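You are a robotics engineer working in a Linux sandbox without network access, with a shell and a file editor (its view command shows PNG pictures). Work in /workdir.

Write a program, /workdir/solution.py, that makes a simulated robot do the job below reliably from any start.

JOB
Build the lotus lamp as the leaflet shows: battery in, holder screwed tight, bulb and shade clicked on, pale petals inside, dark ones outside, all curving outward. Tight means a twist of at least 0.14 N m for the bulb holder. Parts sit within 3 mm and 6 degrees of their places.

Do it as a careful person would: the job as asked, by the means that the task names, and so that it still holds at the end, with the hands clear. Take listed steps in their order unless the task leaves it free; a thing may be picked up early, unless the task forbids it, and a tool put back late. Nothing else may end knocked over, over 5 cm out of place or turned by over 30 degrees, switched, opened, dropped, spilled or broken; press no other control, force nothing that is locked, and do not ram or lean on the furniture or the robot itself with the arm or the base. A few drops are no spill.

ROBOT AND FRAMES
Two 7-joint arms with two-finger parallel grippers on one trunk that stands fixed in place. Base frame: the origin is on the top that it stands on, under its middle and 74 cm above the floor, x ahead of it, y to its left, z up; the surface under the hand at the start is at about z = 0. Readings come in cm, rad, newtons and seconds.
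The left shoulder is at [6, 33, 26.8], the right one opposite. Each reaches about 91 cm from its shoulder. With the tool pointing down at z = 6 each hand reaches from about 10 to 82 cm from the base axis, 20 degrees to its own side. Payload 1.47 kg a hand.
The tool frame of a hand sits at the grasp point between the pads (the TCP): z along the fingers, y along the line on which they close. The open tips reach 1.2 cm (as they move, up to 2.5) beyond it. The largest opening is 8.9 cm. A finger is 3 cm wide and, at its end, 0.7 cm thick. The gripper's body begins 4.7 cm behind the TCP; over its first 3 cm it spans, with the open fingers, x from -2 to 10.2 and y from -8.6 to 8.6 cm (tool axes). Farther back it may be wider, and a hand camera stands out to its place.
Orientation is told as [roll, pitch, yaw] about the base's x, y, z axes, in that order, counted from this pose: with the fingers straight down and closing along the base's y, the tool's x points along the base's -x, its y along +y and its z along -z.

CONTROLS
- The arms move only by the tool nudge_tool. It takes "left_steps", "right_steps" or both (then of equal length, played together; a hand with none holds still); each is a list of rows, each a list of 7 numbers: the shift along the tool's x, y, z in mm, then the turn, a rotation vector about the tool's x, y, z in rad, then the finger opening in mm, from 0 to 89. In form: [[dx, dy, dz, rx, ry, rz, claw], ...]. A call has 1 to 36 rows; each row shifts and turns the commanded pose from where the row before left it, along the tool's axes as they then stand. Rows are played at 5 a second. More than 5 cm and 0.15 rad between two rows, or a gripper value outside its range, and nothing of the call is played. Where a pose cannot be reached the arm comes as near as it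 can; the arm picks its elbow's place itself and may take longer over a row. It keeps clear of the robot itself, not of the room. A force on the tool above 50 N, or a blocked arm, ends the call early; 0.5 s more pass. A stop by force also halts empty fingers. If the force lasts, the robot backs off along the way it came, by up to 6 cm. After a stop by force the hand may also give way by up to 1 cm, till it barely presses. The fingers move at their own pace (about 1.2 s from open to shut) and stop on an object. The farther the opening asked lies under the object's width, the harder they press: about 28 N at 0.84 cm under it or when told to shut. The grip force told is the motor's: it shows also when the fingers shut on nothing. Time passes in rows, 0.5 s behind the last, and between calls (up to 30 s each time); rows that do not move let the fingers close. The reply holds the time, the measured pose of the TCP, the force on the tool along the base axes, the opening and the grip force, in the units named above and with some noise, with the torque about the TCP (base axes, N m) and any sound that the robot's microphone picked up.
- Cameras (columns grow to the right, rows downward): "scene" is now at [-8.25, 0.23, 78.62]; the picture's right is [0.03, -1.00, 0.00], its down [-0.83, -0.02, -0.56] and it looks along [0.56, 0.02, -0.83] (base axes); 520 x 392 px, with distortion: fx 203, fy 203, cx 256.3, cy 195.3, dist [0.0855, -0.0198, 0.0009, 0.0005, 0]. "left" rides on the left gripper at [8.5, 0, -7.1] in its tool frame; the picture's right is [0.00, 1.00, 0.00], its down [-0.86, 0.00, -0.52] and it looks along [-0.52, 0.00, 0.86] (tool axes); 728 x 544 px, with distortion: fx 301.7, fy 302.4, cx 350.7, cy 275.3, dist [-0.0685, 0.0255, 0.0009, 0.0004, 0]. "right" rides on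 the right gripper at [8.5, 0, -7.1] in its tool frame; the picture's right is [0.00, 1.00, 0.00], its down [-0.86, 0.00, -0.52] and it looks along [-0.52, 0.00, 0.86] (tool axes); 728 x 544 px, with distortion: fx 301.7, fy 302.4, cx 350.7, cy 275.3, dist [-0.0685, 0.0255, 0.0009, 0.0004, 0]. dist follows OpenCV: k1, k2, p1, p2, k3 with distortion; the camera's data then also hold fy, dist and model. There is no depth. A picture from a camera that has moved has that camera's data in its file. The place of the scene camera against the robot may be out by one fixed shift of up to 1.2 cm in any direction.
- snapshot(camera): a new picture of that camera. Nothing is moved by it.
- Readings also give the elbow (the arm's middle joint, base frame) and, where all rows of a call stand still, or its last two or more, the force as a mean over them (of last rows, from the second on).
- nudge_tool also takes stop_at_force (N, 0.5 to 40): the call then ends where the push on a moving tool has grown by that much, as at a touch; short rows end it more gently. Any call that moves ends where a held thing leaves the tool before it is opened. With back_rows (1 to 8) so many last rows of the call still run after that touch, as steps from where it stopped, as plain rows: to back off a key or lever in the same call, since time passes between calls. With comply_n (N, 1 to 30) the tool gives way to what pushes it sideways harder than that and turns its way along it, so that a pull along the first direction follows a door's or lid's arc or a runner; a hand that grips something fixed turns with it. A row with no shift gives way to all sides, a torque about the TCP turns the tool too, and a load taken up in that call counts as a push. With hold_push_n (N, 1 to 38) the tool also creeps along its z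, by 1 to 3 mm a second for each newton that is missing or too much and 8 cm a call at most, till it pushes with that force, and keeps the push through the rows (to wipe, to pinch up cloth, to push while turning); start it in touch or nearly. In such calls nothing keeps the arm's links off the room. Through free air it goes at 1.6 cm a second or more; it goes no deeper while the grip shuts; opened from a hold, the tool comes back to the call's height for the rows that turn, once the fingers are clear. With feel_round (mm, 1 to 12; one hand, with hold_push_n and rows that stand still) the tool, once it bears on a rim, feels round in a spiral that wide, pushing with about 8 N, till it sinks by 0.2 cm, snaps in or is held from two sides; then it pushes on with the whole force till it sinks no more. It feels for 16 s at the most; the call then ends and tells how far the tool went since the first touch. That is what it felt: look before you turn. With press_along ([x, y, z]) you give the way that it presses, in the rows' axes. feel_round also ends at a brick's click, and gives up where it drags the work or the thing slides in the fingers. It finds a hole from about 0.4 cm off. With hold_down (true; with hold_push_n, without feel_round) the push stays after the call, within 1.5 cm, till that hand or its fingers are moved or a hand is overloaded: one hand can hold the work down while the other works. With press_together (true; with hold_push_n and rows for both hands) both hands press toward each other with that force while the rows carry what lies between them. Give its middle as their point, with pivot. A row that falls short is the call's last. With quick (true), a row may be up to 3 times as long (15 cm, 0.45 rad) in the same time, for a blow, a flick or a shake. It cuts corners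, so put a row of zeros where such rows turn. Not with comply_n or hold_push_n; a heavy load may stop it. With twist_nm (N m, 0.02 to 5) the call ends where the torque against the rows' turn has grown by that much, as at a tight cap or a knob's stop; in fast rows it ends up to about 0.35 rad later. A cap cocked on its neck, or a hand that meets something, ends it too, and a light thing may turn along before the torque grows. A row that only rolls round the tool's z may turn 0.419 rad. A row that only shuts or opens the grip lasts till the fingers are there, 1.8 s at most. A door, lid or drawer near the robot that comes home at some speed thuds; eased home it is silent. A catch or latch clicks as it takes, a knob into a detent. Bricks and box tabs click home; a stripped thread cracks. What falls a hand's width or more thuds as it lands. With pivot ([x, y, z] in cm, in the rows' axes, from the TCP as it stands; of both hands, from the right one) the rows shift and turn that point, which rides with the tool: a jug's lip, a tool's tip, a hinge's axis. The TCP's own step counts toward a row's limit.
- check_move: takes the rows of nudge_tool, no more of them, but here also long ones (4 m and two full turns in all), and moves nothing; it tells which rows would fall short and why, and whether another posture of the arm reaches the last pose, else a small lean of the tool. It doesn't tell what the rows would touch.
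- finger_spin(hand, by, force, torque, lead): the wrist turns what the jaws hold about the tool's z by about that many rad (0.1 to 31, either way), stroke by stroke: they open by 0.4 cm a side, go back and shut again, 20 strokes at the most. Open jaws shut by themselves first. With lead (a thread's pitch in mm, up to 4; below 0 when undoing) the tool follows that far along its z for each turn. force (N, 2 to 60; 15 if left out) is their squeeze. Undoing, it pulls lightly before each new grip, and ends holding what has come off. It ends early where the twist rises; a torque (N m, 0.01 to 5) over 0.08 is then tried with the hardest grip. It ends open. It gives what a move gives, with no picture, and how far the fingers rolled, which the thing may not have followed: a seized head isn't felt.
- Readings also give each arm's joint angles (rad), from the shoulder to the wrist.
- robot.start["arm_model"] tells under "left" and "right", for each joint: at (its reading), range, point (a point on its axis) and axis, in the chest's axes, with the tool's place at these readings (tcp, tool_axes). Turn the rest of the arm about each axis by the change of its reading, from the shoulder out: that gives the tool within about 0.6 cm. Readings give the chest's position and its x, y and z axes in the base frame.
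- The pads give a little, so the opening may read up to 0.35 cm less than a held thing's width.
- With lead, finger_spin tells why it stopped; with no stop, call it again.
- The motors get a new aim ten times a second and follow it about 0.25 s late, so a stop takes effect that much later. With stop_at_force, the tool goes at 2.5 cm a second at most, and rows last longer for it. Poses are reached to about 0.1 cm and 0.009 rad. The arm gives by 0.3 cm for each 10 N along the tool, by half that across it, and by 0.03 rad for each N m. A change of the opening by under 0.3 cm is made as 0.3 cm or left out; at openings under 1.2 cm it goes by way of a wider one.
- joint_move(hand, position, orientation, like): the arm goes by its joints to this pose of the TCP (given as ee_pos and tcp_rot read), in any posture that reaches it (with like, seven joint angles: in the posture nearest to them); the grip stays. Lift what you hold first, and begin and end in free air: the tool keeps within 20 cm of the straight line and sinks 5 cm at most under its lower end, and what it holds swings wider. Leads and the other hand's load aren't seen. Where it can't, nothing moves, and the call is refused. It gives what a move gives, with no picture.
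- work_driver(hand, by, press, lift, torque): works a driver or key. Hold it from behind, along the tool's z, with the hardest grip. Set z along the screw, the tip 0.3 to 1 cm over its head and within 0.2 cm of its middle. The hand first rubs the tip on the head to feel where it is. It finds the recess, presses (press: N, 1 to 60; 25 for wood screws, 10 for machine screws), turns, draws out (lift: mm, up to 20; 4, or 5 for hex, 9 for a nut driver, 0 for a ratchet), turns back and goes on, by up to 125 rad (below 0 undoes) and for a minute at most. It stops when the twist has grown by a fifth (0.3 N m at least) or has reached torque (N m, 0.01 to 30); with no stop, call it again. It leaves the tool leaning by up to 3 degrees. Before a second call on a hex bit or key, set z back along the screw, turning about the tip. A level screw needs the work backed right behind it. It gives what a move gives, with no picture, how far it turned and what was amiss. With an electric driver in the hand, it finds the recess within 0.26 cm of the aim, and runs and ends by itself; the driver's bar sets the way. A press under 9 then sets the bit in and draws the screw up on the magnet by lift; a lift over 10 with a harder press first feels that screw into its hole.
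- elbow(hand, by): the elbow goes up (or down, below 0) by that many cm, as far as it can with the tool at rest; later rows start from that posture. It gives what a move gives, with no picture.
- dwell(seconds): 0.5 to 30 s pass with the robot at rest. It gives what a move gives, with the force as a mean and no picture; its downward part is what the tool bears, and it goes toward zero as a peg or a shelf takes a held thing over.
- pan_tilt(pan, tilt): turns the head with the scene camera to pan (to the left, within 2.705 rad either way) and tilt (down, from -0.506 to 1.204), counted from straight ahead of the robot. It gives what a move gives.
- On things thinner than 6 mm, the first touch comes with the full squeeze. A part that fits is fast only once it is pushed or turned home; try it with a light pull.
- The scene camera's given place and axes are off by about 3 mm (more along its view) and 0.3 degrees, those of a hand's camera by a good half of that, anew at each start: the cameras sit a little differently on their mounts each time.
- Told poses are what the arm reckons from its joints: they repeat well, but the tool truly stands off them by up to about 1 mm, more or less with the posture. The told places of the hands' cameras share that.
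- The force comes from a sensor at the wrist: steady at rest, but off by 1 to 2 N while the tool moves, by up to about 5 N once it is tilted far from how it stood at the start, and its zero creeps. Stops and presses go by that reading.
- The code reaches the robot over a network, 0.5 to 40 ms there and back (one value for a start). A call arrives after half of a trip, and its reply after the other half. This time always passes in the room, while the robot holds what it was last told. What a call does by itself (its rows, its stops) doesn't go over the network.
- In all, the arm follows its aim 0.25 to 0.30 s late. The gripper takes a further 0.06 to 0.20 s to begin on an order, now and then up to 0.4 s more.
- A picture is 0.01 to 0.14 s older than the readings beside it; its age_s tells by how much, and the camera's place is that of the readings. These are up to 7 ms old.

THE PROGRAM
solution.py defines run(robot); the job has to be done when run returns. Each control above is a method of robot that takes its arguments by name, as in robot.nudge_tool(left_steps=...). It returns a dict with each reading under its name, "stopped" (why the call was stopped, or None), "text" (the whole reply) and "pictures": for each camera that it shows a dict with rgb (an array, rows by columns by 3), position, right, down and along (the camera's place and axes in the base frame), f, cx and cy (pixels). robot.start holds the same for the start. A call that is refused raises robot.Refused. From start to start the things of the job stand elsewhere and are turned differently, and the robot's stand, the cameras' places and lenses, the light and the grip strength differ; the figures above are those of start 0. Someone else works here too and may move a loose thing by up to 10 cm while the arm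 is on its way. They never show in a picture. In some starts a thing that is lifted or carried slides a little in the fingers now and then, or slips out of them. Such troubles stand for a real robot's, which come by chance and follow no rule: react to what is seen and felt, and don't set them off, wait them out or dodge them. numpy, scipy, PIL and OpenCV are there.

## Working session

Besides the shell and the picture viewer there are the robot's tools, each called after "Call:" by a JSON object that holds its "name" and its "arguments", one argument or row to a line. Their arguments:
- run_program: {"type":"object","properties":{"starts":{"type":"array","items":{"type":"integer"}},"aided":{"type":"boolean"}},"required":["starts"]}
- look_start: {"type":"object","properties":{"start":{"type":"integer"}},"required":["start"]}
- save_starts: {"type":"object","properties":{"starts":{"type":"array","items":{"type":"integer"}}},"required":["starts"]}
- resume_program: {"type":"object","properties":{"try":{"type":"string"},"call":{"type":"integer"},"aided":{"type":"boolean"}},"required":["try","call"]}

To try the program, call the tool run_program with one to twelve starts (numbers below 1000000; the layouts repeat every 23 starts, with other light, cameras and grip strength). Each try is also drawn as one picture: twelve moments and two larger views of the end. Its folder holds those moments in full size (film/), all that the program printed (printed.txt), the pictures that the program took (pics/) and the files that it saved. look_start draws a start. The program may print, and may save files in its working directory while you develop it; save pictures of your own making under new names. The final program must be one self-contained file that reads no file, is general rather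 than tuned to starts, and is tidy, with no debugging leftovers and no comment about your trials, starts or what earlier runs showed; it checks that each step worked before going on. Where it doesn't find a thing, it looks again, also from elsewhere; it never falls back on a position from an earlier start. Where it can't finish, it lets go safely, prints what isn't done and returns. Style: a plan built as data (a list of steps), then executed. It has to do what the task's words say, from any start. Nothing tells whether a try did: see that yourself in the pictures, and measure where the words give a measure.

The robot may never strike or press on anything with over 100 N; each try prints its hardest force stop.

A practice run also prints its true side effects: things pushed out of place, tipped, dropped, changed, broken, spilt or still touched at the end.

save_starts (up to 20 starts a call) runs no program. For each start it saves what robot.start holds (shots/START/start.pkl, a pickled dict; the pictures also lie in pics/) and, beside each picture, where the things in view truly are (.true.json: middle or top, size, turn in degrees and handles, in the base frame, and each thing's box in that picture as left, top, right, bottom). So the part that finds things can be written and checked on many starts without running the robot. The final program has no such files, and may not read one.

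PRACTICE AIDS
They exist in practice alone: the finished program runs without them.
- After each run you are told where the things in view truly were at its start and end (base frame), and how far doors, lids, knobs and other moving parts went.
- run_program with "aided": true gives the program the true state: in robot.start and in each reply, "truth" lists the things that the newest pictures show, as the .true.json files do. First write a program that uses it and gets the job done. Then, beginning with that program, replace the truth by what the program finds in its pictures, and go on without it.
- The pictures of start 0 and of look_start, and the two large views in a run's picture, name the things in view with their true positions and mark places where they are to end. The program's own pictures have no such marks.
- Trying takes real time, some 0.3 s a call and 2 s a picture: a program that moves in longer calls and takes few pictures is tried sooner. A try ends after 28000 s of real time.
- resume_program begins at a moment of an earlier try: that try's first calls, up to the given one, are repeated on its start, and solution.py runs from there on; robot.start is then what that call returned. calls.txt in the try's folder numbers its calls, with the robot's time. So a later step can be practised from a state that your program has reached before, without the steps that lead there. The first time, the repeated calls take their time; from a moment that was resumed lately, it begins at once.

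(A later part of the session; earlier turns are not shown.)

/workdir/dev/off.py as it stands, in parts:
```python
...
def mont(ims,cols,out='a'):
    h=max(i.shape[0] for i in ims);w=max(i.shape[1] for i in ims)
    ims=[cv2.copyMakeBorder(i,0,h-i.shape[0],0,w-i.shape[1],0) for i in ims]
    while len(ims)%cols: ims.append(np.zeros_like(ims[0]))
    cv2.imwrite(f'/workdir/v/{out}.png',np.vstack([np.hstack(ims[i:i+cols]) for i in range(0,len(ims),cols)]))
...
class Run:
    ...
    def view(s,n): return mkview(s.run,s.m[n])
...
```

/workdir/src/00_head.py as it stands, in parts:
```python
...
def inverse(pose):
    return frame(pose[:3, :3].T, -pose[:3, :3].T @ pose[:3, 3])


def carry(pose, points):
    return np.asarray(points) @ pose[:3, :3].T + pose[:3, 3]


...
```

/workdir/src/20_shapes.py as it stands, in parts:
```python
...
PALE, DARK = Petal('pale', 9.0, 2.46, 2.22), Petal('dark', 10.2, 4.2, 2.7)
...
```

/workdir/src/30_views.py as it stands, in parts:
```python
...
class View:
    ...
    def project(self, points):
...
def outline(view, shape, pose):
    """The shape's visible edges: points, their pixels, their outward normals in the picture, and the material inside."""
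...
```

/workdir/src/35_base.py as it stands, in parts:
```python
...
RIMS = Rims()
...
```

```bash
cd /workdir; cat src/10_arms.py
```

```text
# ---------------------------------------------------------------------------- arms

FULL_OPEN = 8.9
CAMERA = frame(np.c_[EY, unit([-0.8567, 0, -0.5156]), unit([-0.5156, 0, 0.8567])], (8.5, 0, -7.1))


def tip_reach(width):
    """How far the fingertips stand beyond the TCP at this opening."""
    return np.sqrt(5.5 ** 2 - (width / 2 - 0.9) ** 2) - 3.0


def hand_balls(width):
    """Balls (x, y, z, radius) round the hand and wrist, in the tool frame."""
    tip, half = tip_reach(width), width / 2
    balls = [(0, 0, -7.8, 4.4), (0, 0, -12, 4.8), (0, 0, -18, 5.0), (0, 0, -24, 6.5),
             (8.7, 0, -7.6, 3.2), (5.5, 0, -11, 2.5)]
    for side in (-1, 1):
        balls += [(0, side * (half + 0.5), tip - 1.2, 1.9), (0, side * (half + 1.2), tip - 3.6, 2.0),
                  (0, side * (half + 2.3), tip - 6.0, 1.9), (0, side * 3.6, -6.8, 2.6)]
    return np.array(balls, float)


class Chain:
    """Kinematics of one arm, for many postures at a time."""

    def __init__(self, model, chest):
        self.at = np.array(model['at'])
        self.low, self.high = np.array(model['range']).T + [[0.1], [-0.1]]
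        self.low[0] = 0.1                     # below this the shoulder's housing sweeps the leaflet
        self.low[3] = 0.55                    # short of the stretched elbow
        self.points = carry(chest, model['point'])
        self.axes = unit(model['axis']) @ chest[:3, :3].T
        self.tool = chest @ frame(spin(unspin(np.array(model['tool_axes']).T)), model['tcp'])
        self.cross = np.array([np.cross(np.eye(3), axis) for axis in self.axes])

    def forward(self, q):
        """Tool poses, joint points and joint axes."""
        angle = (q - self.at)[..., None, None]
        turns = np.eye(3) + np.sin(angle) * self.cross + (1 - np.cos(angle)) * (self.cross @ self.cross)
        points, axes = np.empty((2, len(q), 7, 3))
        rot, offset = np.broadcast_to(np.eye(3), (len(q), 3, 3)), 0.0
        for i in range(7):
            points[:, i], axes[:, i] = rot @ self.points[i] + offset, rot @ self.axes[i]
            rot = rot @ turns[:, i]
            offset = points[:, i] - rot @ self.points[i]
        tools = np.tile(np.eye(4), (len(q), 1, 1))
        tools[:, :3, :3], tools[:, :3, 3] = rot @ self.tool[:3, :3], rot @ self.tool[:3, 3] + offset
        return tools, points, axes

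    def solve(self, goals, seeds, rounds=36, settle=True):
        """Postures near the seeds that reach the goals, and which of them do.

        With settle the spare freedom is used to keep off the joints' ends.
        """
        q, weight = np.array(seeds, float), np.ones(np.shape(seeds))
        lowest = weight * (self.low + 0.4)
        lowest[:, 0] = np.clip(q[:, 0], self.low[0] + 0.1, lowest[:, 0])
        for k in range(rounds + 1):
            tools, points, axes = self.forward(q)
            error = np.c_[(goals[..., :3, 3] - tools[:, :3, 3]) / 25,
                          unspin(goals[..., :3, :3] @ tools[:, :3, :3].transpose(0, 2, 1))]
            if k == rounds:
                break
            jac = np.concatenate([np.cross(axes, tools[:, None, :3, 3] - points) / 25, axes], 2)
            pull = np.zeros_like(q)
            if settle and k < rounds - 6:
                pull = 0.5 * (np.clip(q, lowest, self.high - 0.4) - q)
            weighted = jac * weight[..., None]
            rest = error - np.einsum('nij,ni->nj', jac, pull)
            normal = jac.transpose(0, 2, 1) @ weighted + 3e-4 * np.eye(6)
            step = pull + (weighted @ np.linalg.solve(normal, rest[..., None]))[..., 0]
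            q += step * np.minimum(1, 0.4 / (np.abs(step).max(1, keepdims=True) + 1e-9))
            if settle:
                q[:, 6] = (q[:, 6] + np.pi) % (2 * np.pi) - np.pi
                held = np.clip(q[:, :6], self.low[:6], self.high[:6])
                weight[:, :6] = np.where(held == q[:, :6], 1.0, 0.03)
                q[:, :6] = held
        inside = ((q > self.low - 0.05) & (q < self.high + 0.05)).all(1)
        return q, inside & (np.abs(error).max(1) < 2e-3)

    def strain(self, q):
        """How awkward the postures are."""
        near_end = np.clip(q, self.low + 0.35, self.high - 0.35) - q
        straight_wrist = np.maximum(0, 0.4 - np.abs(q[..., 5]))
        return (20 * (near_end ** 2).sum(-1) + 12 * straight_wrist ** 2 + 0.15 * q[..., 4] ** 2
                + 0.15 * q[..., 2] ** 2 + 0.15 * q[..., 1] ** 2)


class Arm:
    """One arm: its readings, its moves and what it holds."""

    SEEDS = np.array([[q1, 0.2, 0.4 - q1, 1.8, q5, q6, 0.0]
                      for q1 in (0.5, 1.4) for q5, q6 in ((0, 1.2), (1.3, 1.2), (-1.3, 1.2), (0, -0.6))]
                     + [[0.2, -0.5, -0.6, 2.8, -0.5, 0.7, 0.0]])
    SLOWNESS = np.array([1, 1, 1, 1, 0.7, 0.7, 0.4])

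    def __init__(self, body, name):
        self.body, self.name = body, name
        self.side = 1 if name == 'left' else -1
        start = body.robot.start
        chest = frame(np.array(start['chest axes']).T, start['chest position'])
        self.chain = Chain(start['arm_model'][name], chest)
        self.offset, self.mount = np.zeros(3), np.eye(4)      # by how much the told tool and camera are off
        self.target = self.pose
        self.opening = min(FULL_OPEN, self.width)
        self.held, self.grasp = None, None                    # the part's pose is given in the tool frame

    def reading(self, key):
        return np.array(self.body.reply[f'{self.name}_{key}'], float)

    pose = property(lambda self: tool_pose(self.reading('ee_pos') + self.offset, *self.reading('tcp_rot')))
    joints = property(lambda self: self.reading('joint angles'))
    width = property(lambda self: float(self.reading('gripper_width')))
    force = property(lambda self: self.reading('wrist_force'))
    grip_force = property(lambda self: float(self.reading('gripper_force')))
    holds = property(lambda self: self.width > self.opening + 0.12 and self.grip_force > 2.5)
    other = property(lambda self: self.body.arms['right' if self.name == 'left' else 'left'])

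    def balls(self, q, hand=True):
        """Centres and radii of balls round the arm, and round its hand and load, in each posture."""
        tools, points, axes = self.chain.forward(q)
        shoulder, upper, elbow, wrist = (points[:, i] for i in (1, 2, 3, 4))
        back = axes[:, 4] * np.sum(axes[:, 4] * (elbow - wrist), 1, keepdims=True)
        up, inward = unit(upper - shoulder), -self.side * axes[:, 1]
        bulge = [shoulder + 6 * inward + k * up for k in (0, 3, 6, 9, 12, 15)]
        centres = np.stack(bulge + [shoulder + 14 * up, shoulder + 20 * up, elbow]
                           + [wrist + back * s for s in (0.8, 0.55, 0.28, 0)], 1)
        radii = np.array([5.9] * 6 + [6.5, 7.0, 9.0, 7.0, 6.5, 7.5, 8.0])
        local = hand_balls(max(self.width, self.opening))
        if not hand:
            local = local[2:4]
        elif self.held:
            load = self.held.points[::6]
            local = np.r_[local, np.c_[load, np.full(len(load), 0.5)]]
        placed = local[:, :3] @ tools[:, :3, :3].transpose(0, 2, 1) + tools[:, None, :3, 3]
        return np.concatenate([centres, placed], 1), np.r_[radii, local[:, 3]]

    def room(self, q, hand=True, other=True):
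        """The least gap to the room, the things and the other arm, in each posture."""
        centres, radii = self.balls(q, hand)
        gap = (centres - self.body.corner).min(-1)
        gap = np.minimum(gap, self.body.obstacles.query(centres, distance_upper_bound=15)[0])
        if other:
            theirs, their_radii = self.other.balls(self.other.joints[None])
            between = np.linalg.norm(centres[:, :, None] - theirs[0], axis=-1) - their_radii
            gap = np.minimum(gap, between.min(-1))
        return (gap - radii).min(1)

    def postures(self, goals, other=False):
        """For each goal the postures that reach it with the arm in the clear, and their costs."""
        seeds = np.r_[self.joints[None], self.SEEDS]
        q = np.tile(seeds, (len(goals), 1))
        wanted = np.repeat(np.array(goals), len(seeds), 0)
        tools, _, axes = self.chain.forward(q)
        along = np.sum(axes[:, 6] * tools[:, :3, 2], 1)
        mix = tools[:, :3, :3].transpose(0, 2, 1) @ wanted[:, :3, :3]
        q[:, 6] += along * np.arctan2(mix[:, 1, 0] - mix[:, 0, 1], mix[:, 0, 0] + mix[:, 1, 1])
        q, reached = self.chain.solve(wanted, q)
        cost = np.full(len(q), np.inf)
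        if reached.any():
            room = self.room(q[reached], hand=False, other=other)
            cost[reached] = np.where(room > 1, self.chain.strain(q[reached]) + 0.3 * np.maximum(0, 3 - room), np.inf)
        return q.reshape(len(goals), -1, 7), cost.reshape(len(goals), -1)

    def follow(self, q, poses):
        """The postures in which straight moves through the poses would leave the arm; None if it can't."""
        path, last = [q], self.chain.forward(q[None])[0][0]
        for pose in poses:
            distance, angle = apart(last, pose)
            count = int(max(distance / 3, angle / 0.15)) + 1
            for k in range(count):
                q, reached = self.chain.solve(blend(last, pose, (k + 1) / count), path[-1][None], 3, settle=False)
                if not reached[0] or np.abs(q[0] - path[-1]).max() > 0.45:
                    return None
                path.append(q[0])
            last = pose

    def clear(self, path):
        """Whether the postures keep a margin, which may shrink to what there is at the two ends."""
        room = self.room(path)
        tools = self.chain.forward(path)[0][:, :3, 3]
        need = np.full(len(path), 2.0)
        for end in (0, -1):
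            need = np.minimum(need, room[end] - 0.3 + 0.15 * np.linalg.norm(tools - tools[end], axis=1))
        return (room >= need).all()

    def swing_clear(self, a, b):
        path = np.linspace(a, b, int(np.abs(b - a).max() / 0.07) + 3)
        tools = self.chain.forward(path)[0][:, :3, 3]
        strays = np.linalg.norm(tools - np.linspace(tools[0], tools[-1], len(tools)), axis=1).max()
        return strays < 18 and tools[:, 2].min() > tools[[0, -1], 2].min() - 4.5 and self.clear(path)

    def route(self, goal):
        """Postures to swing through on the way to the goal posture."""
        start = self.joints
        if self.swing_clear(start, goal):
            return [goal]
        mids = np.array([start + share * (goal - start) for share in (0.5, 0.2, 0.8)])
        tools = self.chain.forward(mids)[0]
        offsets = [(0, 0, 7), (0, 0, 14), (-4, 10, 8), (-6, 22, 12), (6, 8, 10)]
        wanted = np.array([shift(x, self.side * y, z) @ tool for x, y, z in offsets for tool in tools])
        vias, reached = self.chain.solve(wanted, np.tile(mids, (len(offsets), 1)), 14, settle=False)
        rests = [[0.5, -0.3, -0.4, 2.0, 0, 1.4, q7] for q7 in (start[6], goal[6])]
        vias = np.r_[vias[reached], rests]
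        vias = vias[self.room(vias) > 2]
        first = [via for via in vias if self.swing_clear(start, via)]
        last = [via for via in vias if self.swing_clear(via, goal)]
        for a, b in sorted(itertools.product(first, last), key=lambda pair: np.abs(pair[0] - pair[1]).sum()):
            if np.array_equal(a, b):
                return [a, goal]
            if self.swing_clear(a, b):
                return [a, b, goal]
        return None

    def swing(self, q, pose=None):
        """Goes by the joints to this posture; where the robot finds no way, in shorter legs, the shortest of them straight."""
        pose = self.chain.forward(q[None])[0][0] if pose is None else pose
        angles = Rotation.from_matrix(pose[:3, :3] @ FINGERS_DOWN).as_euler('xyz')
        try:
            stopped = self.body.call('joint_move', hand=self.name, position=(pose[:3, 3] - self.offset).tolist(),
                                     orientation=angles.tolist(), like=q.tolist())['stopped']
        except Refusal:
            distance, angle = apart(self.pose, pose)
            if distance < 6 and angle < 0.5:
                self.slide(pose, must=True, stop_at_force=8)
            else:
                self.swing((self.joints + q) / 2)
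                self.swing(q, pose)
            return
        self.target = pose
        if stopped or apart(self.pose, pose)[0] > 1:
            self.target = self.pose
            raise Trouble(f'the {self.name} arm was stopped on its way: {stopped}')

    def way(self, goal, then=()):
        """Postures to swing through to the goal, none if the straight line will do; None if there is no way.

        The last posture also serves the straight moves that are to follow.
        """
        def serves(q):
            path = self.follow(q, then)
            return path is not None and self.room(path, hand=False, other=False).min() > 0.7

        distance, angle = apart(self.pose, goal)
        if distance < 25 and angle < 1.2:
            path = self.follow(self.joints, [goal])
            if path is not None and self.chain.strain(path[-1]) < 3 and self.clear(path) and serves(path[-1]):
                return []
        (q,), (cost,) = self.postures([goal], other=True)
        cost = cost + 0.4 * np.abs(q - self.joints) @ self.SLOWNESS
        routes = (self.route(q[i]) for i in np.argsort(cost)[:min(5, np.isfinite(cost).sum())] if serves(q[i]))
        return next(filter(None, routes), None)

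    def travel(self, path, opening=None):
        """Goes through free air to the first pose of the path, ready for the rest; whether there was a way."""
        route = self.way(path[0], path[1:])
        if route is None:
            return False
        for q in route:
            self.swing(q, path[0] if q is route[-1] else None)
        if not route or opening not in (None, self.opening):
            self.slide(path[0], opening=opening, must=True)
        return True

    def choose(self, paths, extra=0.0, tries=4, opening=None):
        """Travels to the handiest of these paths and returns its number; None if there is no way to any."""
        q, cost = self.postures([path[0] for path in paths])
        cost = (cost + 0.4 * np.abs(q - self.joints) @ self.SLOWNESS).min(1) + extra
        order = np.argsort(cost)[:min(tries, np.isfinite(cost).sum())]
        return next((i for i in order if self.travel(paths[i], opening)), None)

    def rest(self):
        """Gets out of the other arm's way."""
        if self.side * self.pose[1, 3] < 30 or self.pose[2, 3] < 24:
            self.choose([[tool_pose((40, 38 * self.side, 28), yaw=yaw)] for yaw in np.arange(0.4, 6, 0.8)], tries=8)

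    def watch(self, eye, spot, azimuths=np.arange(0, 6.2, np.pi / 4)):
        """Takes a picture of the spot from the eye, clear above the fingers; None if the arm can't get there."""
        paths = [[aim(np.subtract(spot, eye), heading(azimuth), eye) @ turn(EX, -0.2) @ inverse(CAMERA)]
                 for azimuth in azimuths]
        theirs, radii = self.other.balls(self.other.joints[None])
        ours = hand_balls(FULL_OPEN)
        paths = [path for path in paths if (cdist(carry(path[0], ours[:, :3]), theirs[0]) - radii - ours[:, 3:]).min() > 0.5]
        return None if not paths or self.choose(paths, opening=None if self.held else FULL_OPEN) is None else self.look()

    def rows(self, poses, step=4.0, turn_step=0.14):
        rows, last = [], self.target
        for pose in poses:
            distance, angle = apart(last, pose)
            count = max(1, int(np.ceil(max(distance / step, angle / turn_step))))
            line = [blend(last, pose, k / count) for k in range(count + 1)]
            for a, b in zip(line, line[1:]):
                move = inverse(a) @ b
                rows.append([*(10 * move[:3, 3]).tolist(), *unspin(move[:3, :3]).tolist(), 10 * self.opening])
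            last = pose
        return rows

    def play(self, rows, **options):
        """Plays the rows and returns why they were stopped, or None."""
        for first in range(0, len(rows), 36):
            stopped = self.body.call('nudge_tool', **{f'{self.name}_steps': rows[first:first + 36]}, **options)['stopped']
            if stopped:
                self.target = self.pose
                return stopped
        return None

    def slide(self, *poses, step=4.0, opening=None, must=False, **options):
        """Moves the tool along straight lines and returns why it was stopped, or None."""
        if opening is not None:
            self.opening = float(np.clip(opening, 0, FULL_OPEN))
        rows, self.target = self.rows(poses, step), poses[-1]
        stopped = self.play(rows, **options)
        if apart(self.pose, self.target)[0] > 1.2:
            self.target = self.pose
        if must and (stopped or apart(self.pose, poses[-1])[0] > 1.2):
            raise Trouble(f'the {self.name} hand fell short: {stopped}')
        return stopped

    def ease(self, pose, step=1.5):
        """Moves slowly to a pose in free air, where it shows whether the robot has shifted the target under a load."""
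        stopped = self.slide(pose, pose, step=step)
        distance, angle = apart(self.pose, pose)
        if distance > 0.18 or angle > 0.018:
            self.target = self.pose
        return stopped

    def feel(self, goal, force, fine=1.5, step=0.2):
        """Moves to the goal, the last stretch slowly, and returns by how much a touch left it short."""
        start, distance = self.target, max(apart(self.target, goal)[0], 1e-6)
        near = blend(goal, start, min(1.0, fine / distance))
        rows = self.rows([near], 0.5) if distance > fine else []
        self.target = near if rows else start
        rows += self.rows([goal], step)
        self.target = goal
        if not self.play(rows, stop_at_force=force):
            return 0.0
        short = (goal - self.pose)[:3, 3] @ (goal - start)[:3, 3] / distance
        self.target = blend(goal, start, short / distance)
        return short

    def grip(self, opening):
        """Sets the fingers and returns the opening that they reach."""
        self.slide(self.target, opening=opening)
        return self.width

    def bear(self, goal, force, straight=False):
        """Goes down toward the goal until it bears on something with this force, or something clicks.

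        The arm gives sideways under a load; with straight each step makes up for that.
        """
        idle, snaps = self.force[2], self.body.snaps
        if self.feel(goal, 4, 4) > 0.9 and self.force[2] - idle < 1.5:
            self.feel(goal, 4, 4)
        start = self.pose
        for _ in range(int(force / 2) + 5):
            if self.force[2] - idle > force or self.body.snaps > snaps or self.pose[2, 3] < goal[2, 3] + 0.12:
                break
            stray = (start - self.pose)[:3, 3] * (0.8, 0.8, 0) * straight
            target = shift(*stray - 0.15 * EZ) @ self.target
            rows, self.target = self.rows([target, target]), target
            self.play(rows)

    def feel_round(self):
        """Presses lightly downward and feels round for a hole."""
        self.play(self.rows([self.target] * 3), hold_push_n=8, feel_round=4, press_along=(-self.pose[2, :3]).tolist())
        self.target = self.pose

    def check(self):
        if not self.holds:
            raise Trouble(f'the {self.held.kind.name} has slipped out of the {self.name} hand')

    def measure(self, views):
        """Finds how the part sits in the hand."""
        self.check()
        views = [view.within(self.pose, 0.04 if view.camera == self.name else 0.12) for view in views]
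        fit = fit_in_hand(self.held, views, (0.5, 0.15))
        if fit.support < 0.3:
            raise Trouble(f'the {fit.kind.name} in the {self.name} hand is not to be made out')
        self.held = fit

    def steady(self, view, least):
        """Whether the hand's own view shows, with at least this support, that the part hasn't slid in the fingers."""
        self.check()
        views = [view.within(self.pose, 0.04)]
        fit = fit_in_hand(self.held, views, (0.4, 0.1))
        if fit.support < least or apart(fit.pose, self.held.pose)[0] > 0.4:
            return False
        self.held = fit_in_hand(self.held, views, (0.1, 0.02))
        return True

    def look(self):
        """A picture of the hand's camera, without what the two hands hide."""
        view = View(self.body.robot.snapshot(camera=self.name)['pictures'][self.name], self.offset, self.mount)
        for arm in (self, self.other):
            if np.linalg.norm(arm.pose[:3, 3] - view.place) < 30:
                view.add_hand(arm.pose, arm.width, arm is self)
        view.camera = self.name
        view.balance(self.body.board)
        return view


class Body:
    """The robot: its latest reply, its two arms, and the points and the corner of the room that they keep clear of."""

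    def __init__(self, robot):
        self.robot, self.reply, self.snaps = robot, robot.start, 0
        self.obstacles, self.corner, self.board = None, None, np.zeros((0, 3))
        self.arms = {name: Arm(self, name) for name in ('left', 'right')}

    def call(self, control, **arguments):
        try:
            self.reply = getattr(self.robot, control)(**arguments)
        except self.robot.Refused as refusal:
            raise Refusal(f'{control} was refused: {refusal}') from refusal
        self.snaps += 'snap' in str(self.reply.get('heard'))
        return self.reply
```

```bash
cd /workdir/dev; cat > t_1.py <<'E'
from off import *
ims=[]
for run in ('030_start2','030_start8','030_start19','030_start0'):
    R=Run(run)
    ts=[t for t in R.things if t['tag']=='hand' and t['kind']=='pale petal' and t['tool'][2,3]<17.5 and t['arm']=='left']
    t=ts[0]; v=R.view(t['views'][-1])
    base=[t for t in R.things if t['tag']=='stock'][0]['base']
    im=v.rgb[...,::-1].copy(); im=cv2.resize(im,None,fx=2,fy=2,interpolation=cv2.INTER_CUBIC)
    for u in v.project(carry(base,RIMS.spots)): cv2.circle(im,(int(u[0]*2+.5),int(u[1]*2+.5)),1,(0,255,0),-1)
    for u in outline(v,PALE,t['tool']@t['after'])[1]: cv2.circle(im,(int(u[0]*2+.5),int(u[1]*2+.5)),1,(0,0,255),-1)
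    ims.append(im[100:800,350:1100]); print(run,t['n'],base[:3,3],(inverse(base)@t['tool']@t['after'])[:3,3])
mont(ims,2)
E
python3 t_1.py
```

```text
030_start2 295 [44.07 -3.06 -0.01] [ 4.56 -0.05  5.89]
030_start8 489 [43.97  1.98 -0.  ] [ 4.6  -0.05  5.95]
030_start19 414 [43.92 -3.03 -0.  ] [4.52 0.07 5.88]
030_start0 327 [44.02 -2.99  0.  ] [ 4.42 -0.32  5.86]
```

View /workdir/v/a.png

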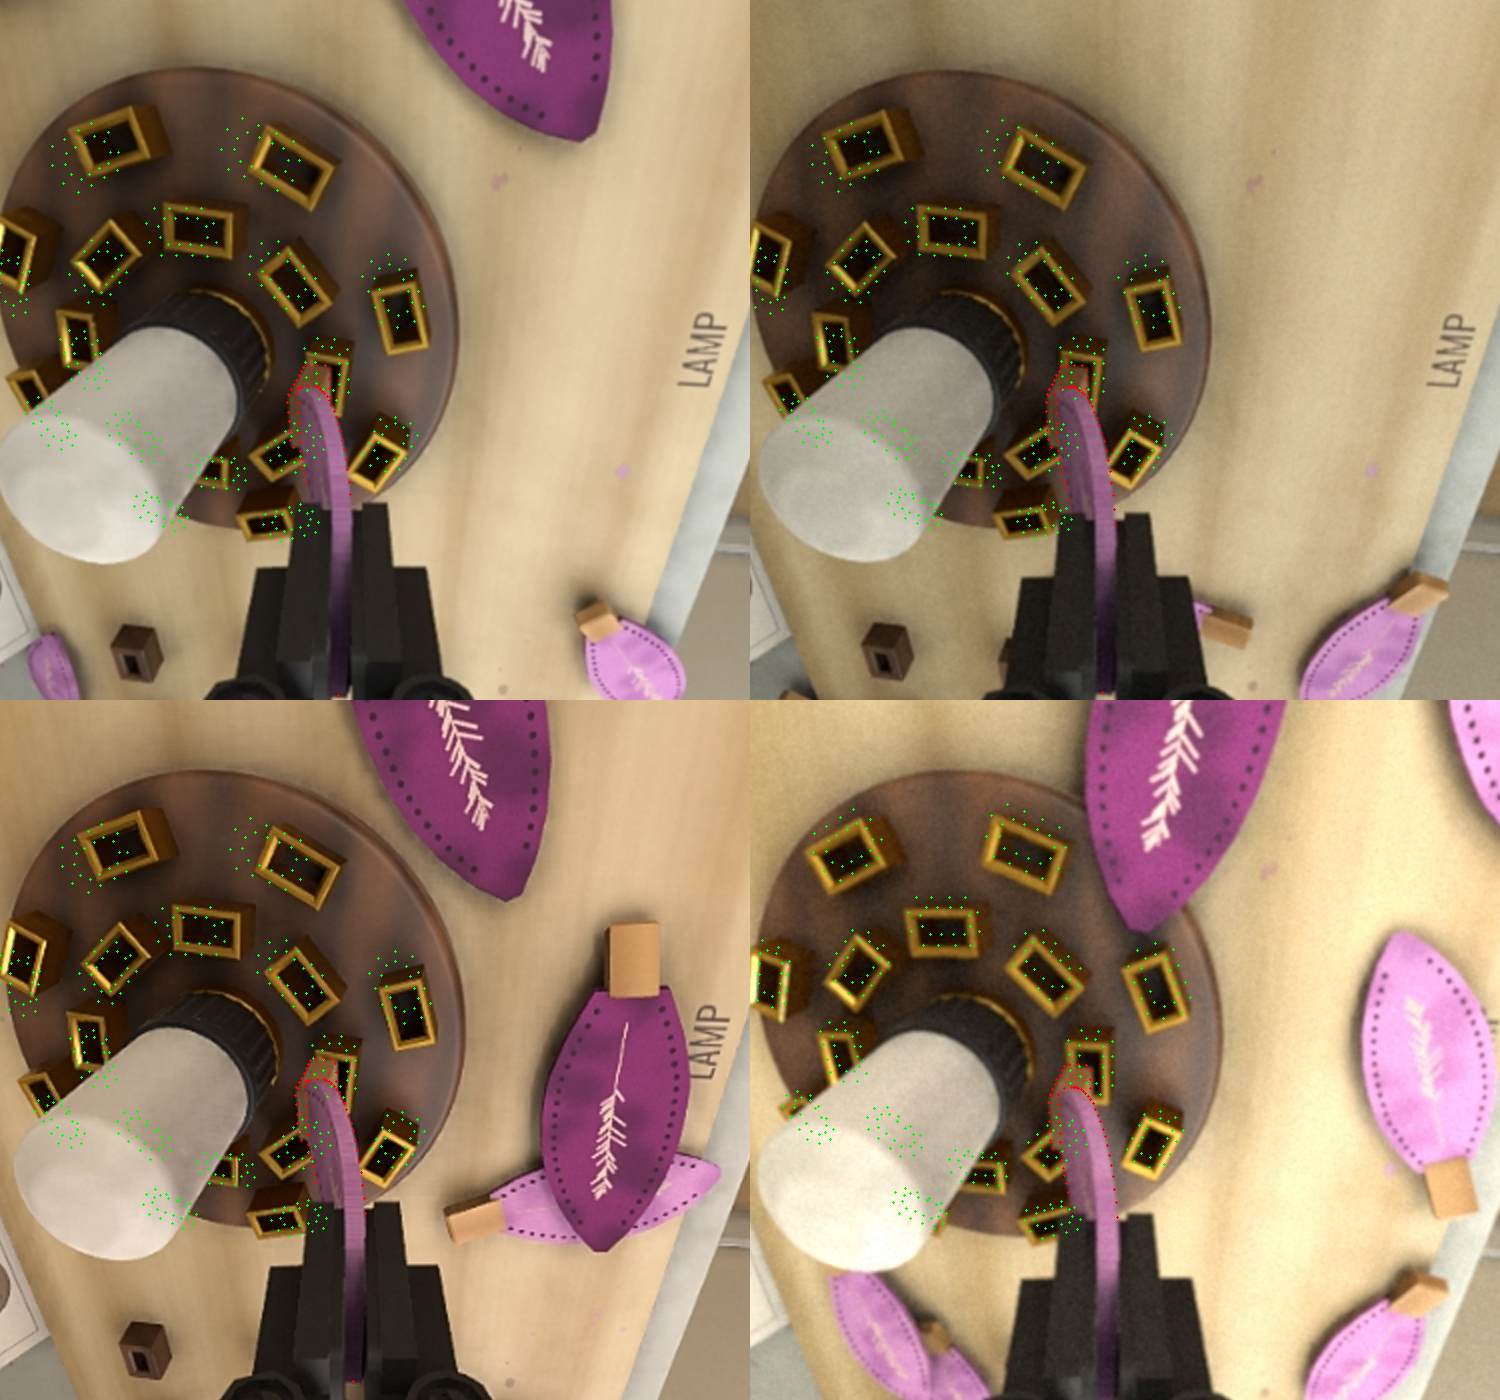

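```bash
cd /workdir; cat src/50_bench.py; for s in 0 2 3 5 6 8 12 19; do echo "## $s"; awk '/==== holder/{f=1} /==== bulb/{f=0} f' runs/030_start$s/log.txt | grep -E "finger_spin|base moved|touch" | cut -c1-330; done
```

```text
# ---------------------------------------------------------------------------- what is on the table

class Bench:
    """What is known of the table: the lamp's base, the loose parts and the parts that are fitted."""

    def __init__(self, body):
        self.body, self.arms = body, list(body.arms.values())
        self.base, self.loose, self.fitted = None, [], []
        self.surveyed, self.fresh = False, False      # fresh: nothing was touched since the last stock was taken

    def arm_for(self, spot):
        return self.body.arms['left' if spot[1] > 0 else 'right']

    def floor(self, points):
        """The height of the board or the table under the points."""
        x, y, _ = carry(inverse(self.base), points).T
        return np.where((x > -15.8) & (x < 19.7) & (np.abs(y) < 41.3), BOARD_TOP, 0.0)

    def solids(self, without=None):
        """Points on all that stands or lies on the table."""
        things = [thing.points for thing in self.loose + self.fitted if thing is not without]
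        return np.concatenate([carry(self.base, FIXTURES)] + things)

    def update(self):
        """Tells the arms what to keep clear of."""
        blanket = lattice((28, 66, 20), (-48, 48, 49), (3.5, 0, 1))
        if not self.surveyed:
            blanket[np.abs(blanket[:, 1] - self.base[1, 3]) > 17, 2] = 13
        self.body.obstacles = cKDTree(np.r_[self.solids(), blanket])
        self.body.corner = carry(self.base, ROOM_CORNER)
        self.body.board = carry(self.base, BOARD)

    def keep_high(self):
        """Keeps the arms high up and their elbows in, while nothing is known of the room."""
        self.body.obstacles = cKDTree(lattice((10, 66, 29), (-48, 48, 49), (16, 0, 1)))
        self.body.corner = np.array([-16, -54, 1.0])

    def locate(self):
        """Finds the lamp's base and, by looking at it, how each hand camera sits and how it renders colours."""
        pictures = self.body.robot.start['pictures']
        base = find_base([View(pictures[arm.name]) for arm in self.arms])
        for y in (8, -8, 22, -22):
            if base is None:
                self.keep_high()
                arm = self.arm_for((0, y))
                view = arm.watch((45, y, 40), (45, y, 0))
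                base = view and find_base([view])
        if base is None:
            raise Trouble("the lamp's base is not to be seen")
        self.base = base
        self.update()
        bases, top = [], carry(self.base, SOCKET_TOP * EZ)
        for arm in self.arms:
            arm.other.rest()
            views = [arm.watch(top + 20 * EZ - 5 * heading(angle), top, [angle + np.pi / 2])
                     for angle in arm.side * np.array([1.6, np.pi, -1.6])]
            base, arm.mount = calibrate(self.base, [view for view in views if view])
            bases.append(base)
        self.base = blend(*bases, 0.5)
        for arm, base in zip(self.arms, bases):
            arm.offset = (self.base - base)[:3, 3]
            arm.target = shift(*arm.offset) @ arm.target

    def follow_base(self, view):
        """Corrects the base's place, since the board creeps when a part is pressed home."""
        view = view.behind(self.fitted)
        if len(RIMS.edges(view, RIMS, self.base)[0]) > 40:
            base, support = fit_base(self.base, [view], 0.2)
            if support < 0.6:
                guesses = [shift(x, y) @ self.base for x, y, _ in lattice((-0.6, 0.6, 4), (-0.6, 0.6, 4), (0, 0, 1))]
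                far, clearer = max((fit_base(guess, [view], 0.2) for guess in guesses), key=lambda fit: fit[1])
                base, support = (far, clearer) if clearer > support + 0.1 else (base, support)
            if support > 0.45:
                for thing in self.fitted:
                    thing.pose = base @ inverse(self.base) @ thing.pose
                self.base = base

    def take_stock(self, views, centre, span, margin):
        """Notes the loose parts that the views show within the span about the centre.

        Those that were known near the rim of that field, or outside of it, are kept.
        """
        def inside(thing):
            return (np.abs(thing.middle[:2] - centre) < np.subtract(span, margin)).all()

        kept = [thing for thing in self.loose if not inside(thing)]
        placed = kept + self.fitted + [arm.held for arm in self.arms if arm.held]
        wanted = {kind: kind.count - sum(thing.kind is kind for thing in placed) for kind in KINDS}
        found = detect([view for view in views if view], self.base, (centre - span, centre + span), wanted, self.fitted,
                       [thing for thing in self.loose if inside(thing)])
        self.loose = found + [thing for thing in kept if not any(alike(thing, other) for other in found)]
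        self.fresh = self.surveyed = True
        self.update()

    def survey(self, height=30, aside=0):
        """Looks over the whole board and its surroundings, from above."""
        views = []
        for arm in self.arms[::-1]:
            arm.other.rest()
            rows = ((-7, (9, 25, 39)), (3, (33, 17, 0)), (13, (9, 25, 39)))
            for x, y in [(x, y + aside) for x, columns in rows for y in columns if y or arm.side < 0]:
                eye, spot = carry(self.base, [(x, arm.side * y, height), (1.3 * x - 1, arm.side * y, 0)])
                views.append(arm.watch(eye, spot, (-2.2, -np.pi / 2, -0.9)))
        self.take_stock(views, self.base[:2, 3] + (-1, 0), np.array([26, 55 + aside]), 0)

    def search(self, spot):
        """Looks afresh at the surroundings of the spot."""
        arm = self.arm_for(spot)
        arm = arm.other if arm.held else arm
        arm.other.rest()
        middle = np.r_[np.clip(spot[:2] - self.base[:2, 3], (-8, -42), (12, 42)) + self.base[:2, 3], 0]
        views = [arm.watch(middle + (x, y, 31), (spot[0] + x / 2, spot[1] + y / 2, 0))
                 for x, y in ((-5, -7), (5, -7), (5, 7), (-5, 7))]
        self.take_stock(views, spot[:2], np.array([19, 19]), 8)

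    def release(self, arm):
        """Opens the hand a little and returns the part, which is then loose."""
        thing = Thing(arm.held.kind, arm.pose @ arm.held.pose)
        self.loose.append(thing)
        self.fresh, arm.held = False, None
        arm.grip(arm.width + 1.2)
        self.update()
        return thing

    def before(self, view, thing):
        """The view without the tall parts that stand before the thing."""
        top, distance = thing.points[:, 2].max(), np.linalg.norm(thing.middle - view.place)
        return view.behind([other for other in self.loose + self.fitted if other is not thing
                            and other.points[:, 2].max() > top + 1
                            and np.linalg.norm(other.points - view.place, axis=1).min() < distance - 1])

    def surprising(self, view, spot):
        """Whether the view shows a petal near the spot that isn't known to be there."""
        ground = spot + lattice((-7, 7, 29), (-7, 7, 29), (0, 0, 1))
        x, y, _ = carry(inverse(self.base), ground).T
        pixels = view.project(ground)
        purple = (view.colours(pixels)[:, 0] > 0.35) & (sample(view.behind(self.loose + self.fitted).free, pixels) > 0)
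        purple &= (np.abs(y) < 51) & ((x > -16) | (np.abs(y) > 27))
        return ndimage.binary_erosion(purple.reshape(29, 29), np.ones((3, 3))).sum() > 3
## 0
RES base moved [ 0.   -0.02  0.  ] [ 0. -0. -0.] 
#138 t221.3 nudge R [43.84, -3.42, 8.91] [-0.005, -0.033, 1.012] F[-0.6, 0.1, 1.0] w4.8 g22.0 {'hold_push_n': 8, 'feel_round': 4, 'press_along': [0.011999712002073594, -0.001999854668490923, 0.999926001008661]} the right tool went since the first touch: [-0.14, -0.31, -0.09] | stopped in row 3 (right hand): it sank and bears aga
RES base moved [-0.05 -0.34 -0.  ] [ 0. -0. -0.] 
RES   touch height0.05 snaps0
## 2
RES base moved [-0.    0.02  0.  ] [-0.  0. -0.] 
RES base moved [0. 0. 0.] [0. 0. 0.] same
RES   touch height0.10 snaps0
## 3
RES base moved [0.03 0.1  0.  ] [-0.  0.  0.] 
#122 t191.7 nudge R [43.68, 1.5, 8.72] [0.005, -0.005, 0.459] F[1.6, -0.5, 7.9] w4.76 g23.7 {'hold_push_n': 8, 'feel_round': 4, 'press_along': [-0.0019999986666669337, -0.0019999946666709335, 0.9999960000053336]} the right tool went since the first touch: [-0.32, -0.52, -0.18]
RES base moved [0. 0. 0.] [0. 0. 0.] same
RES   touch height0.07 snaps0
## 5
RES base moved [-0.01  0.02  0.  ] [ 0.  0. -0.] 
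RES base moved [-0.29 -0.3   0.  ] [-0.  0. -3.] 
RES   touch height0.06 snaps0
## 6
RES base moved [-0.01  0.04  0.  ] [-0.  0.  0.] 
RES base moved [ 0.01 -0.03  0.  ] [ 0. -0. -0.] 
RES   touch height0.05 snaps0
## 8
RES base moved [-0.05  0.    0.  ] [-0.  0. -0.] 
RES base moved [0. 0. 0.] [0. 0. 0.] same
RES   touch height0.02 snaps0
## 12
RES base moved [0.01 0.01 0.  ] [-0. -0.  0.] 
RES base moved [-0.03 -0.04  0.  ] [ 0.  0. -0.] 
RES   touch height0.08 snaps0
## 19
RES base moved [0.01 0.01 0.  ] [-0.  0. -0.] 
RES base moved [0. 0. 0.] [0. 0. 0.] same
RES   touch height-0.01 snaps0
```

```bash
cd /workdir; cat src/30_views.py; tail -5 runs/030_start2/printed.txt | cut -c1-600
```

```text
# ---------------------------------------------------------------------------- pictures

WOOD = np.float32([-0.13, 0.43, 5.0])
SHADOW = 1.2


class View:
    """A picture of a hand camera, with the pose that it was taken from."""

    def __init__(self, picture, offset=np.zeros(3), mount=np.eye(4)):
        axes = np.array([picture['right'], picture['down'], picture['along']], float).T
        self.told = frame(spin(unspin(axes)), picture['position'] + offset)
        self.pose = self.told @ mount
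        self.rgb, self.tint = picture['rgb'], np.zeros(3, np.float32)
        self.lens = np.array([[picture['f'], 0, picture['cx']], [0, picture['fy'], picture['cy']], [0, 0, 1]])
        self.dist = np.array(picture['dist'], float)
        self.framed = np.zeros(self.rgb.shape[:2], np.uint8)
        self.framed[5:495, 5:-5] = 1          # the gripper's body fills the rows below
        self.free, self.hands, self.slack, self.shadow = self.framed.copy(), [], 0.06, 0.0

    place = property(lambda self: self.pose[:3, 3])

    def project(self, points):
        local = (points - self.place) @ self.pose[:3, :3]
        depth = np.maximum(local[..., 2], 0.1)
        x, y = np.clip(local[..., 0] / depth, -2, 2), np.clip(local[..., 1] / depth, -2, 2)
        k1, k2, p1, p2, k3 = self.dist
        r = x * x + y * y
        grow = 1 + r * (k1 + r * (k2 + r * k3)) + 2 * (p1 * y + p2 * x)
        return np.stack([self.lens[0, 0] * (x * grow + p2 * r) + self.lens[0, 2],
                         self.lens[1, 1] * (y * grow + p1 * r) + self.lens[1, 2]], -1)

    def rays(self, pixels):
        flat = cv2.undistortPoints(np.array(pixels, float).reshape(-1, 1, 2), self.lens, self.dist)[:, 0]
        return unit(np.c_[flat, np.ones(len(flat))] @ self.pose[:3, :3].T)

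    def at_height(self, pixels, z):
        rays = self.rays(pixels)
        return self.place + rays * ((z - self.place[2]) / np.minimum(rays[:, 2], -0.05))[:, None]

    def colours(self, pixels=None):
        """Purpleness, warmth and lightness at the pixels, or everywhere."""
        rgb = self.rgb if pixels is None else sample(self.rgb, pixels)
        mix = np.float32([[1, 1, 1 / 3], [-2, 0, 1 / 3], [1, -1, 1 / 3]])
        return np.log(rgb + np.float32(8)) @ mix - self.tint

    def balance(self, board):
        """Takes out the picture's exposure and colour cast, judged by these points on the wooden board."""
        pixels = self.project(board)
        self.tint = np.zeros(3, np.float32)
        colours = self.colours(pixels)
        wood = (sample(self.free, pixels) > 0) & (np.abs(colours - WOOD) < (0.2, 0.22, 0.9)).all(1)
        nearest = np.argsort(np.linalg.norm(board[wood] - self.place, axis=1))[:500]
        if len(nearest) > 40:
            self.tint = np.median(colours[wood][nearest], 0) - WOOD

    def sees(self, points):
        """Whether the points are in the picture, with no hand before them."""
        seen = sample(self.framed, self.project(points)) > 0
        for boxes, pose in self.hands:
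            eye, spots = carry(inverse(pose), self.place), carry(inverse(pose), points)
            cuts = (boxes + [[-0.12], [0.12]] - eye) / (spots - eye + 1e-9)[:, None, None]
            seen &= (np.maximum(cuts.min(2).max(-1), 0) > np.minimum(cuts.max(2).min(-1), 1)).all(1)
        return seen

    def add_hand(self, pose, width, own):
        boxes = hand_boxes(width)[:10 if own else None]
        self.hands.append((boxes, pose))
        for corners in carry(pose, box_corners(boxes)):
            if ((corners - self.place) @ self.pose[:3, 2]).min() > 1:
                cv2.fillConvexPoly(self.free, cv2.convexHull(self.project(corners).astype(np.int32)), 0)

    def behind(self, things):
        """The same picture without what these things hide."""
        view, mask = copy.copy(self), np.zeros_like(self.free)
        for thing in things:
            if ((thing.points - self.place) @ self.pose[:3, 2]).min() > 1:
                mask |= paint(self, thing.kind.shape, thing.pose)[0]
        mask = cv2.dilate(mask, np.ones((3, 3))) == 0
        view.free, view.framed = self.free * mask, self.framed * mask
        return view

    def within(self, pose, slack):
        """The same picture, placed in the frame of a hand whose pose is known to within the slack.

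        What that hand holds may lie in the shadow of its fingers.
        """
        view = copy.copy(self)
        view.pose, view.slack, view.shadow = inverse(pose) @ self.pose, slack, SHADOW
        view.hands = [(boxes, inverse(pose) @ hand) for boxes, hand in self.hands]
        return view


def sample(image, pixels):
    """The image's values at these places; zero outside of it."""
    if not pixels.size:
        return np.zeros(pixels.shape[:-1] + image.shape[2:], image.dtype)
    grid = pixels.astype(np.float32).reshape(-1, pixels.shape[-2], 2)
    return cv2.remap(image, grid, None, cv2.INTER_LINEAR).reshape(pixels.shape[:-1] + image.shape[2:])


def paint(view, shape, pose):
    """A picture of the shape's materials (numbered from 1), and which of its faces are turned to the camera."""
    to_camera = carry(inverse(pose), view.place) - shape.centres
    front = np.sum(to_camera * shape.normals, 1) > 0
    corners = np.round(view.project(carry(pose, shape.points)) * 8).astype(np.int32)[shape.faces]
    image = np.zeros(view.free.shape, np.uint8)
    for face in np.flatnonzero(front)[np.argsort(-np.sum(to_camera[front] ** 2, 1))]:
        cv2.fillConvexPoly(image, corners[face], int(shape.materials[face]) + 1, 8, 3)
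    return image, front


def outline(view, shape, pose):
    """The shape's visible edges: points, their pixels, their outward normals in the picture, and the material inside."""
    image, front = paint(view, shape, pose)
    one, two = shape.sides.T
    rim = front[one] != front[two]
    seam = front[one] & front[two] & (shape.materials[one] != shape.materials[two])
    marks = np.flatnonzero(rim | seam)
    one, two = one[marks], two[marks]
    inner = np.where(front[one] & (~front[two] | (shape.materials[one] < shape.materials[two])), one, two)
    outward = np.where(rim[marks, None], shape.normals[one] + shape.normals[two],
                       shape.centres[one + two - inner] - shape.centres[inner])
    spots = shape.marks[marks]
    pixels, ahead, out = view.project(carry(pose, [spots, spots + 0.1 * shape.runs[marks], spots + 0.05 * outward]))
    normals = unit(ahead - pixels) @ [[0, 1], [-1, 0]]
    normals *= np.sign(np.sum(normals * (out - pixels), 1, keepdims=True))
    material = shape.materials[inner]
    within, without = sample(image, np.round([pixels - 1.2 * normals, pixels + 2 * normals]))
    keep = (within == material + 1) & (without != material + 1) & view.sees(carry(pose, spots))
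    return spots[keep], pixels[keep], normals[keep], material[keep]


def find_edges(view, pixels, normals, material, reach):
    """Where along each normal the material ends, in pixels, and how clear that edge is.

    With no material it looks for the end of a yellow gleam.
    """
    steps = np.arange(-reach - 3, reach + 3.1, 0.5)
    line = pixels[:, None] + steps[:, None] * normals[:, None]
    rgb = ndimage.gaussian_filter1d(sample(view.rgb, line).astype(np.float32), 1.2 if material is None else 2, 1)
    change = (rgb[:, 4:-6] - rgb[:, 6:-4]) / (rgb[:, 5:-5].mean(-1, keepdims=True) + 40)
    if material is None:
        contrast = np.maximum(change @ np.float32([0.5, 0.5, -0.5]), 0)
        clarity = np.sqrt(contrast)
    else:
        grey, colours = change.mean(-1), view.colours(line)
        like, lit = (likeness(colours + np.float32([0, 0, light]), material[:, None]) for light in (0, view.shadow))
        contrast = np.sqrt(0.5 * grey ** 2 + 4 * ((change - grey[..., None]) ** 2).sum(-1))
        clarity = np.sqrt(contrast) * (0.15 + np.maximum(like, lit)[:, :-10]) * (1 - 0.6 * like[:, 10:])
    peak = (contrast[:, 1:-1] >= contrast[:, :-2]) & (contrast[:, 1:-1] >= contrast[:, 2:])
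    steps, clarity = steps[6:-6], clarity[:, 1:-1] * peak
    rows, best = np.arange(len(pixels)), np.argmax(clarity * np.exp(-0.5 * (steps / reach) ** 2), 1)
    before, at, after = (contrast[rows, best + k] for k in range(3))
    fine = np.clip(0.25 * (before - after) / np.minimum(before - 2 * at + after, -1e-6), -0.5, 0.5)
    return steps[best] + fine, np.minimum(clarity[rows, best] / 0.3, 1)


def twist(change):
    return frame(spin(change[3:]), change[:3])


NUDGES = np.array([twist(0.01 * row) for row in np.eye(7, 6, -1)])


def refine(shape, pose, views, reaches=(7, 5, 3, 2, 2), play=(1.5, 0.4), edges=outline):
    """Moves the shape until its outline lies on the edges in the views.

    play is how far its place and its turn may be off. Returns the pose and the share of the outline that was found.
    """
    centre, count = shift(*shape.middle), 6 + 2 * len(views)
    slack = [view.slack * view.lens[0, 0] / np.linalg.norm(carry(pose, shape.middle) - view.place) for view in views]
    stiffness = 1 / np.r_[np.repeat(play, 6 // len(play)), np.repeat(slack, 2)] ** 2
    total, support = np.zeros(count), 0.0
    for reach in reaches:
        slopes, offsets, clarities = [], [], []
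        for i, view in enumerate(views):
            spots, pixels, normals, material = edges(view, shape, pose)
            if len(spots):
                moved = pose @ centre @ NUDGES @ inverse(centre)
                moved = view.project(spots @ moved[:, :3, :3].transpose(0, 2, 1) + moved[:, None, :3, 3])
                own = slice(6 + 2 * i, 8 + 2 * i)
                slope = np.zeros((len(spots), count))
                slope[:, :6], slope[:, own] = 100 * np.sum((moved[1:] - moved[0]) * normals, -1).T, normals
                offset, clarity = find_edges(view, pixels + total[own], normals, material, reach)
                slopes.append(slope)
                offsets.append(offset)
                clarities.append(clarity)
        if sum(map(len, offsets)) < 15:
            return pose, 0.0
        slope, offset, clarity = map(np.concatenate, (slopes, offsets, clarities))
        change = np.zeros(count)
        for scale in np.geomspace(reach, reach / 3.5, 5):
            weight = 0.3 * clarity ** 2 / (1 + ((offset - slope @ change) / scale) ** 2) ** 2
            change = np.linalg.solve((slope.T * weight) @ slope + np.diag(stiffness),
                                     slope.T @ (weight * offset) - stiffness * total)
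        pose, total = pose @ centre @ twist(change[:6]) @ inverse(centre), total + change
        support = np.mean(clarity / (1 + (offset - slope @ change) ** 2))
    return pose, float(support)


5 steps 8 troubles  Not done: pale petal in socket 1, pale petal in socket 3, pa RES end cpu43 mem249
```

```bash
cd /workdir; for s in 0 2 3 5 6 8 12 19; do echo "## $s"; grep -E "spin" runs/030_start$s/log.txt | cut -c1-420; done; grep -n spin runs/030_start2/calls.txt | cut -c1-400; cat dev/devlib.py
```

```text
## 0
## 2
## 3
## 5
## 6
## 8
## 12
## 19
121:121 216.2 s finger_spin
122:122 266.6 s finger_spin

# ======== development aids (not part of the final program)
import sys, time, pickle, warnings, traceback, resource
warnings.filterwarnings('ignore')
np.set_printoptions(precision=2, suppress=True, linewidth=170)
class Spy:
    """Logs every call to log.txt."""
    def __init__(s, robot):
        s.r = robot; s.start = robot.start; s.Refused = robot.Refused; s.n = 0; s.truth = None; s.last = robot.start
        s.out = sys.stdout; sys.stdout = open('log.txt', 'w', buffering=1)
    def __getattr__(s, name):
        f = getattr(s.r, name)
        def g(**k):
            s.n += 1
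            try: r = f(**k)
            except s.Refused as e:
                print(f'#{s.n} {name} REFUSED {e}', {a: np.round(b, 3).tolist() if isinstance(b, list) else b for a, b in k.items()} if name == 'joint_move' else '', s.last[k['hand'] + '_joint angles'] if 'hand' in k else ''); s.n -= 1; raise
            s.truth = r.get('truth')
            if name == 'snapshot': print(f'#{s.n} snap {k["camera"]} cpu{time.process_time():.0f}'); return r
            if 'clock' not in r: return r
            hs = [h for h in ('left', 'right') if h + '_steps' in k or k.get('hand') == h]
            opt = {a: b for a, b in k.items() if not a.endswith('_steps') and a not in ('hand', 'position', 'orientation', 'like')}
            extra = [l for l in r['text'].split('\n') if not l.startswith(('left_', 'right_', 'chest', 'head', 'clock', 'left joints', 'right joints', 'truth'))]
            print(f'#{s.n} t{r["clock"]} {name[:5]}', *[f'{h[0].upper()} {r[h+"_ee_pos"]} {r[h+"_tcp_rot"]} F{r[h+"_wrist_force"]} w{r[h+"_gripper_width"]} g{r[h+"_gripper_force"]}' + (f' q{np.round(r[h+"_joint angles"],1)}' if name=='joint_move' else '') for h in hs], opt or '', ' | '.join(extra)[:330])
            s.last = r
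            return r
        return g
_look = Arm.look
def _saved_look(self):
    v = _look(self); r = self.body.robot
    meta = {k: x for k, x in v.__dict__.items() if k not in ('rgb', 'free', 'framed')}
    meta.update(n=r.n, cam=self.name, tool=self.pose, width=self.width, truth=r.truth, png=cv2.imencode('.png', v.free)[1])
    v.n = r.n
    with open('views.pk', 'ab') as f: pickle.dump(meta, f)
    return v
Arm.look = _saved_look
```

```bash
cd /workdir; for s in 0 2 3 5 6 8 12 19; do echo "## $s"; grep -E " finge " runs/030_start$s/log.txt | sed "s/{'by.*0.2}//" | cut -c1-420; done
```

```text
## 0
#140 t257.7 finge R [44.0, -3.29, 8.53] [-0.019, 0.003, 2.562] F[0.0, 0.3, 0.1] w7.1 g0.1  fingers rolled: 10.996 | strokes: 4
#141 t297.9 finge R [43.92, -3.4, 8.17] [-0.019, 0.005, 2.197] F[-0.1, -0.1, 0.1] w7.1 g0.1  fingers rolled: 6.772 | strokes: 4 | stopped: the twist at the wrist rose to the torque asked for
## 2
#121 t216.2 finge R [43.98, -2.98, 8.49] [-0.007, 0.0, 2.061] F[0.2, 0.1, 0.4] w7.05 g0.0  fingers rolled: 10.996 | strokes: 4
#122 t266.6 finge R [43.94, -3.0, 8.19] [-0.014, 0.007, -1.635] F[0.3, 0.2, 0.1] w7.07 g0.0  fingers rolled: 7.784 | strokes: 5 | stopped: the twist at the wrist rose to the torque asked for
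## 3
#124 t227.2 finge R [43.57, 1.42, 8.28] [-0.011, -0.004, 2.017] F[0.1, 0.0, 0.0] w6.99 g0.2  fingers rolled: 10.996 | strokes: 4
#125 t269.0 finge R [43.67, 1.41, 8.02] [-0.005, -0.005, 1.669] F[-0.3, -0.2, 0.3] w6.99 g0.0  fingers rolled: 6.981 | strokes: 5 | stopped: the twist at the wrist rose to the torque asked for
## 5
#122 t222.5 finge R [43.88, -2.95, 8.39] [0.164, -0.002, 2.424] F[0.1, -0.5, 0.0] w7.0 g0.1  fingers rolled: 10.996 | strokes: 5
#123 t265.1 finge R [43.84, -2.97, 8.38] [0.157, 0.073, 1.972] F[-0.3, -0.3, 0.1] w7.16 g0.1  fingers rolled: 7.313 | strokes: 5 | stopped: the twist at the wrist rose to the torque asked for
## 6
#108 t187.4 finge R [44.03, 2.03, 8.51] [0.0, 0.005, 2.059] F[0.2, 0.1, -0.1] w7.12 g0.0  fingers rolled: 10.996 | strokes: 4
#109 t227.7 finge R [44.02, 1.92, 8.2] [0.021, 0.005, 1.607] F[0.0, -0.1, 0.3] w7.09 g0.0  fingers rolled: 6.964 | strokes: 5 | stopped: the twist at the wrist rose to the torque asked for
## 8
#109 t183.0 finge R [44.01, 1.91, 8.35] [0.01, 0.002, 1.279] F[-0.4, -0.1, -0.1] w7.03 g0.0  fingers rolled: 10.996 | strokes: 4
#110 t232.0 finge R [43.86, 1.99, 8.07] [-0.007, -0.007, -2.414] F[-0.8, 0.1, -0.2] w7.03 g0.0  fingers rolled: 7.47 | strokes: 5 | stopped: the twist at the wrist rose to the torque asked for
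## 12
#123 t210.2 finge R [44.02, 2.02, 8.34] [0.003, 0.003, 2.061] F[0.0, -0.5, 0.0] w7.09 g0.0  fingers rolled: 10.996 | strokes: 4
#124 t251.4 finge R [44.05, 2.01, 8.11] [0.002, 0.009, 1.569] F[0.0, -0.4, 0.0] w7.09 g0.0  fingers rolled: 6.999 | strokes: 5 | stopped: the twist at the wrist rose to the torque asked for
## 19
#156 t259.5 finge R [43.97, -3.0, 8.62] [0.005, 0.005, 1.559] F[0.2, 0.3, -0.3] w7.08 g0.1  fingers rolled: 10.996 | strokes: 4
#157 t309.7 finge R [43.94, -2.97, 8.3] [0.0, -0.005, -2.127] F[0.6, 0.4, -0.1] w7.08 g0.0  fingers rolled: 7.714 | strokes: 5 | stopped: the twist at the wrist rose to the torque asked for
```

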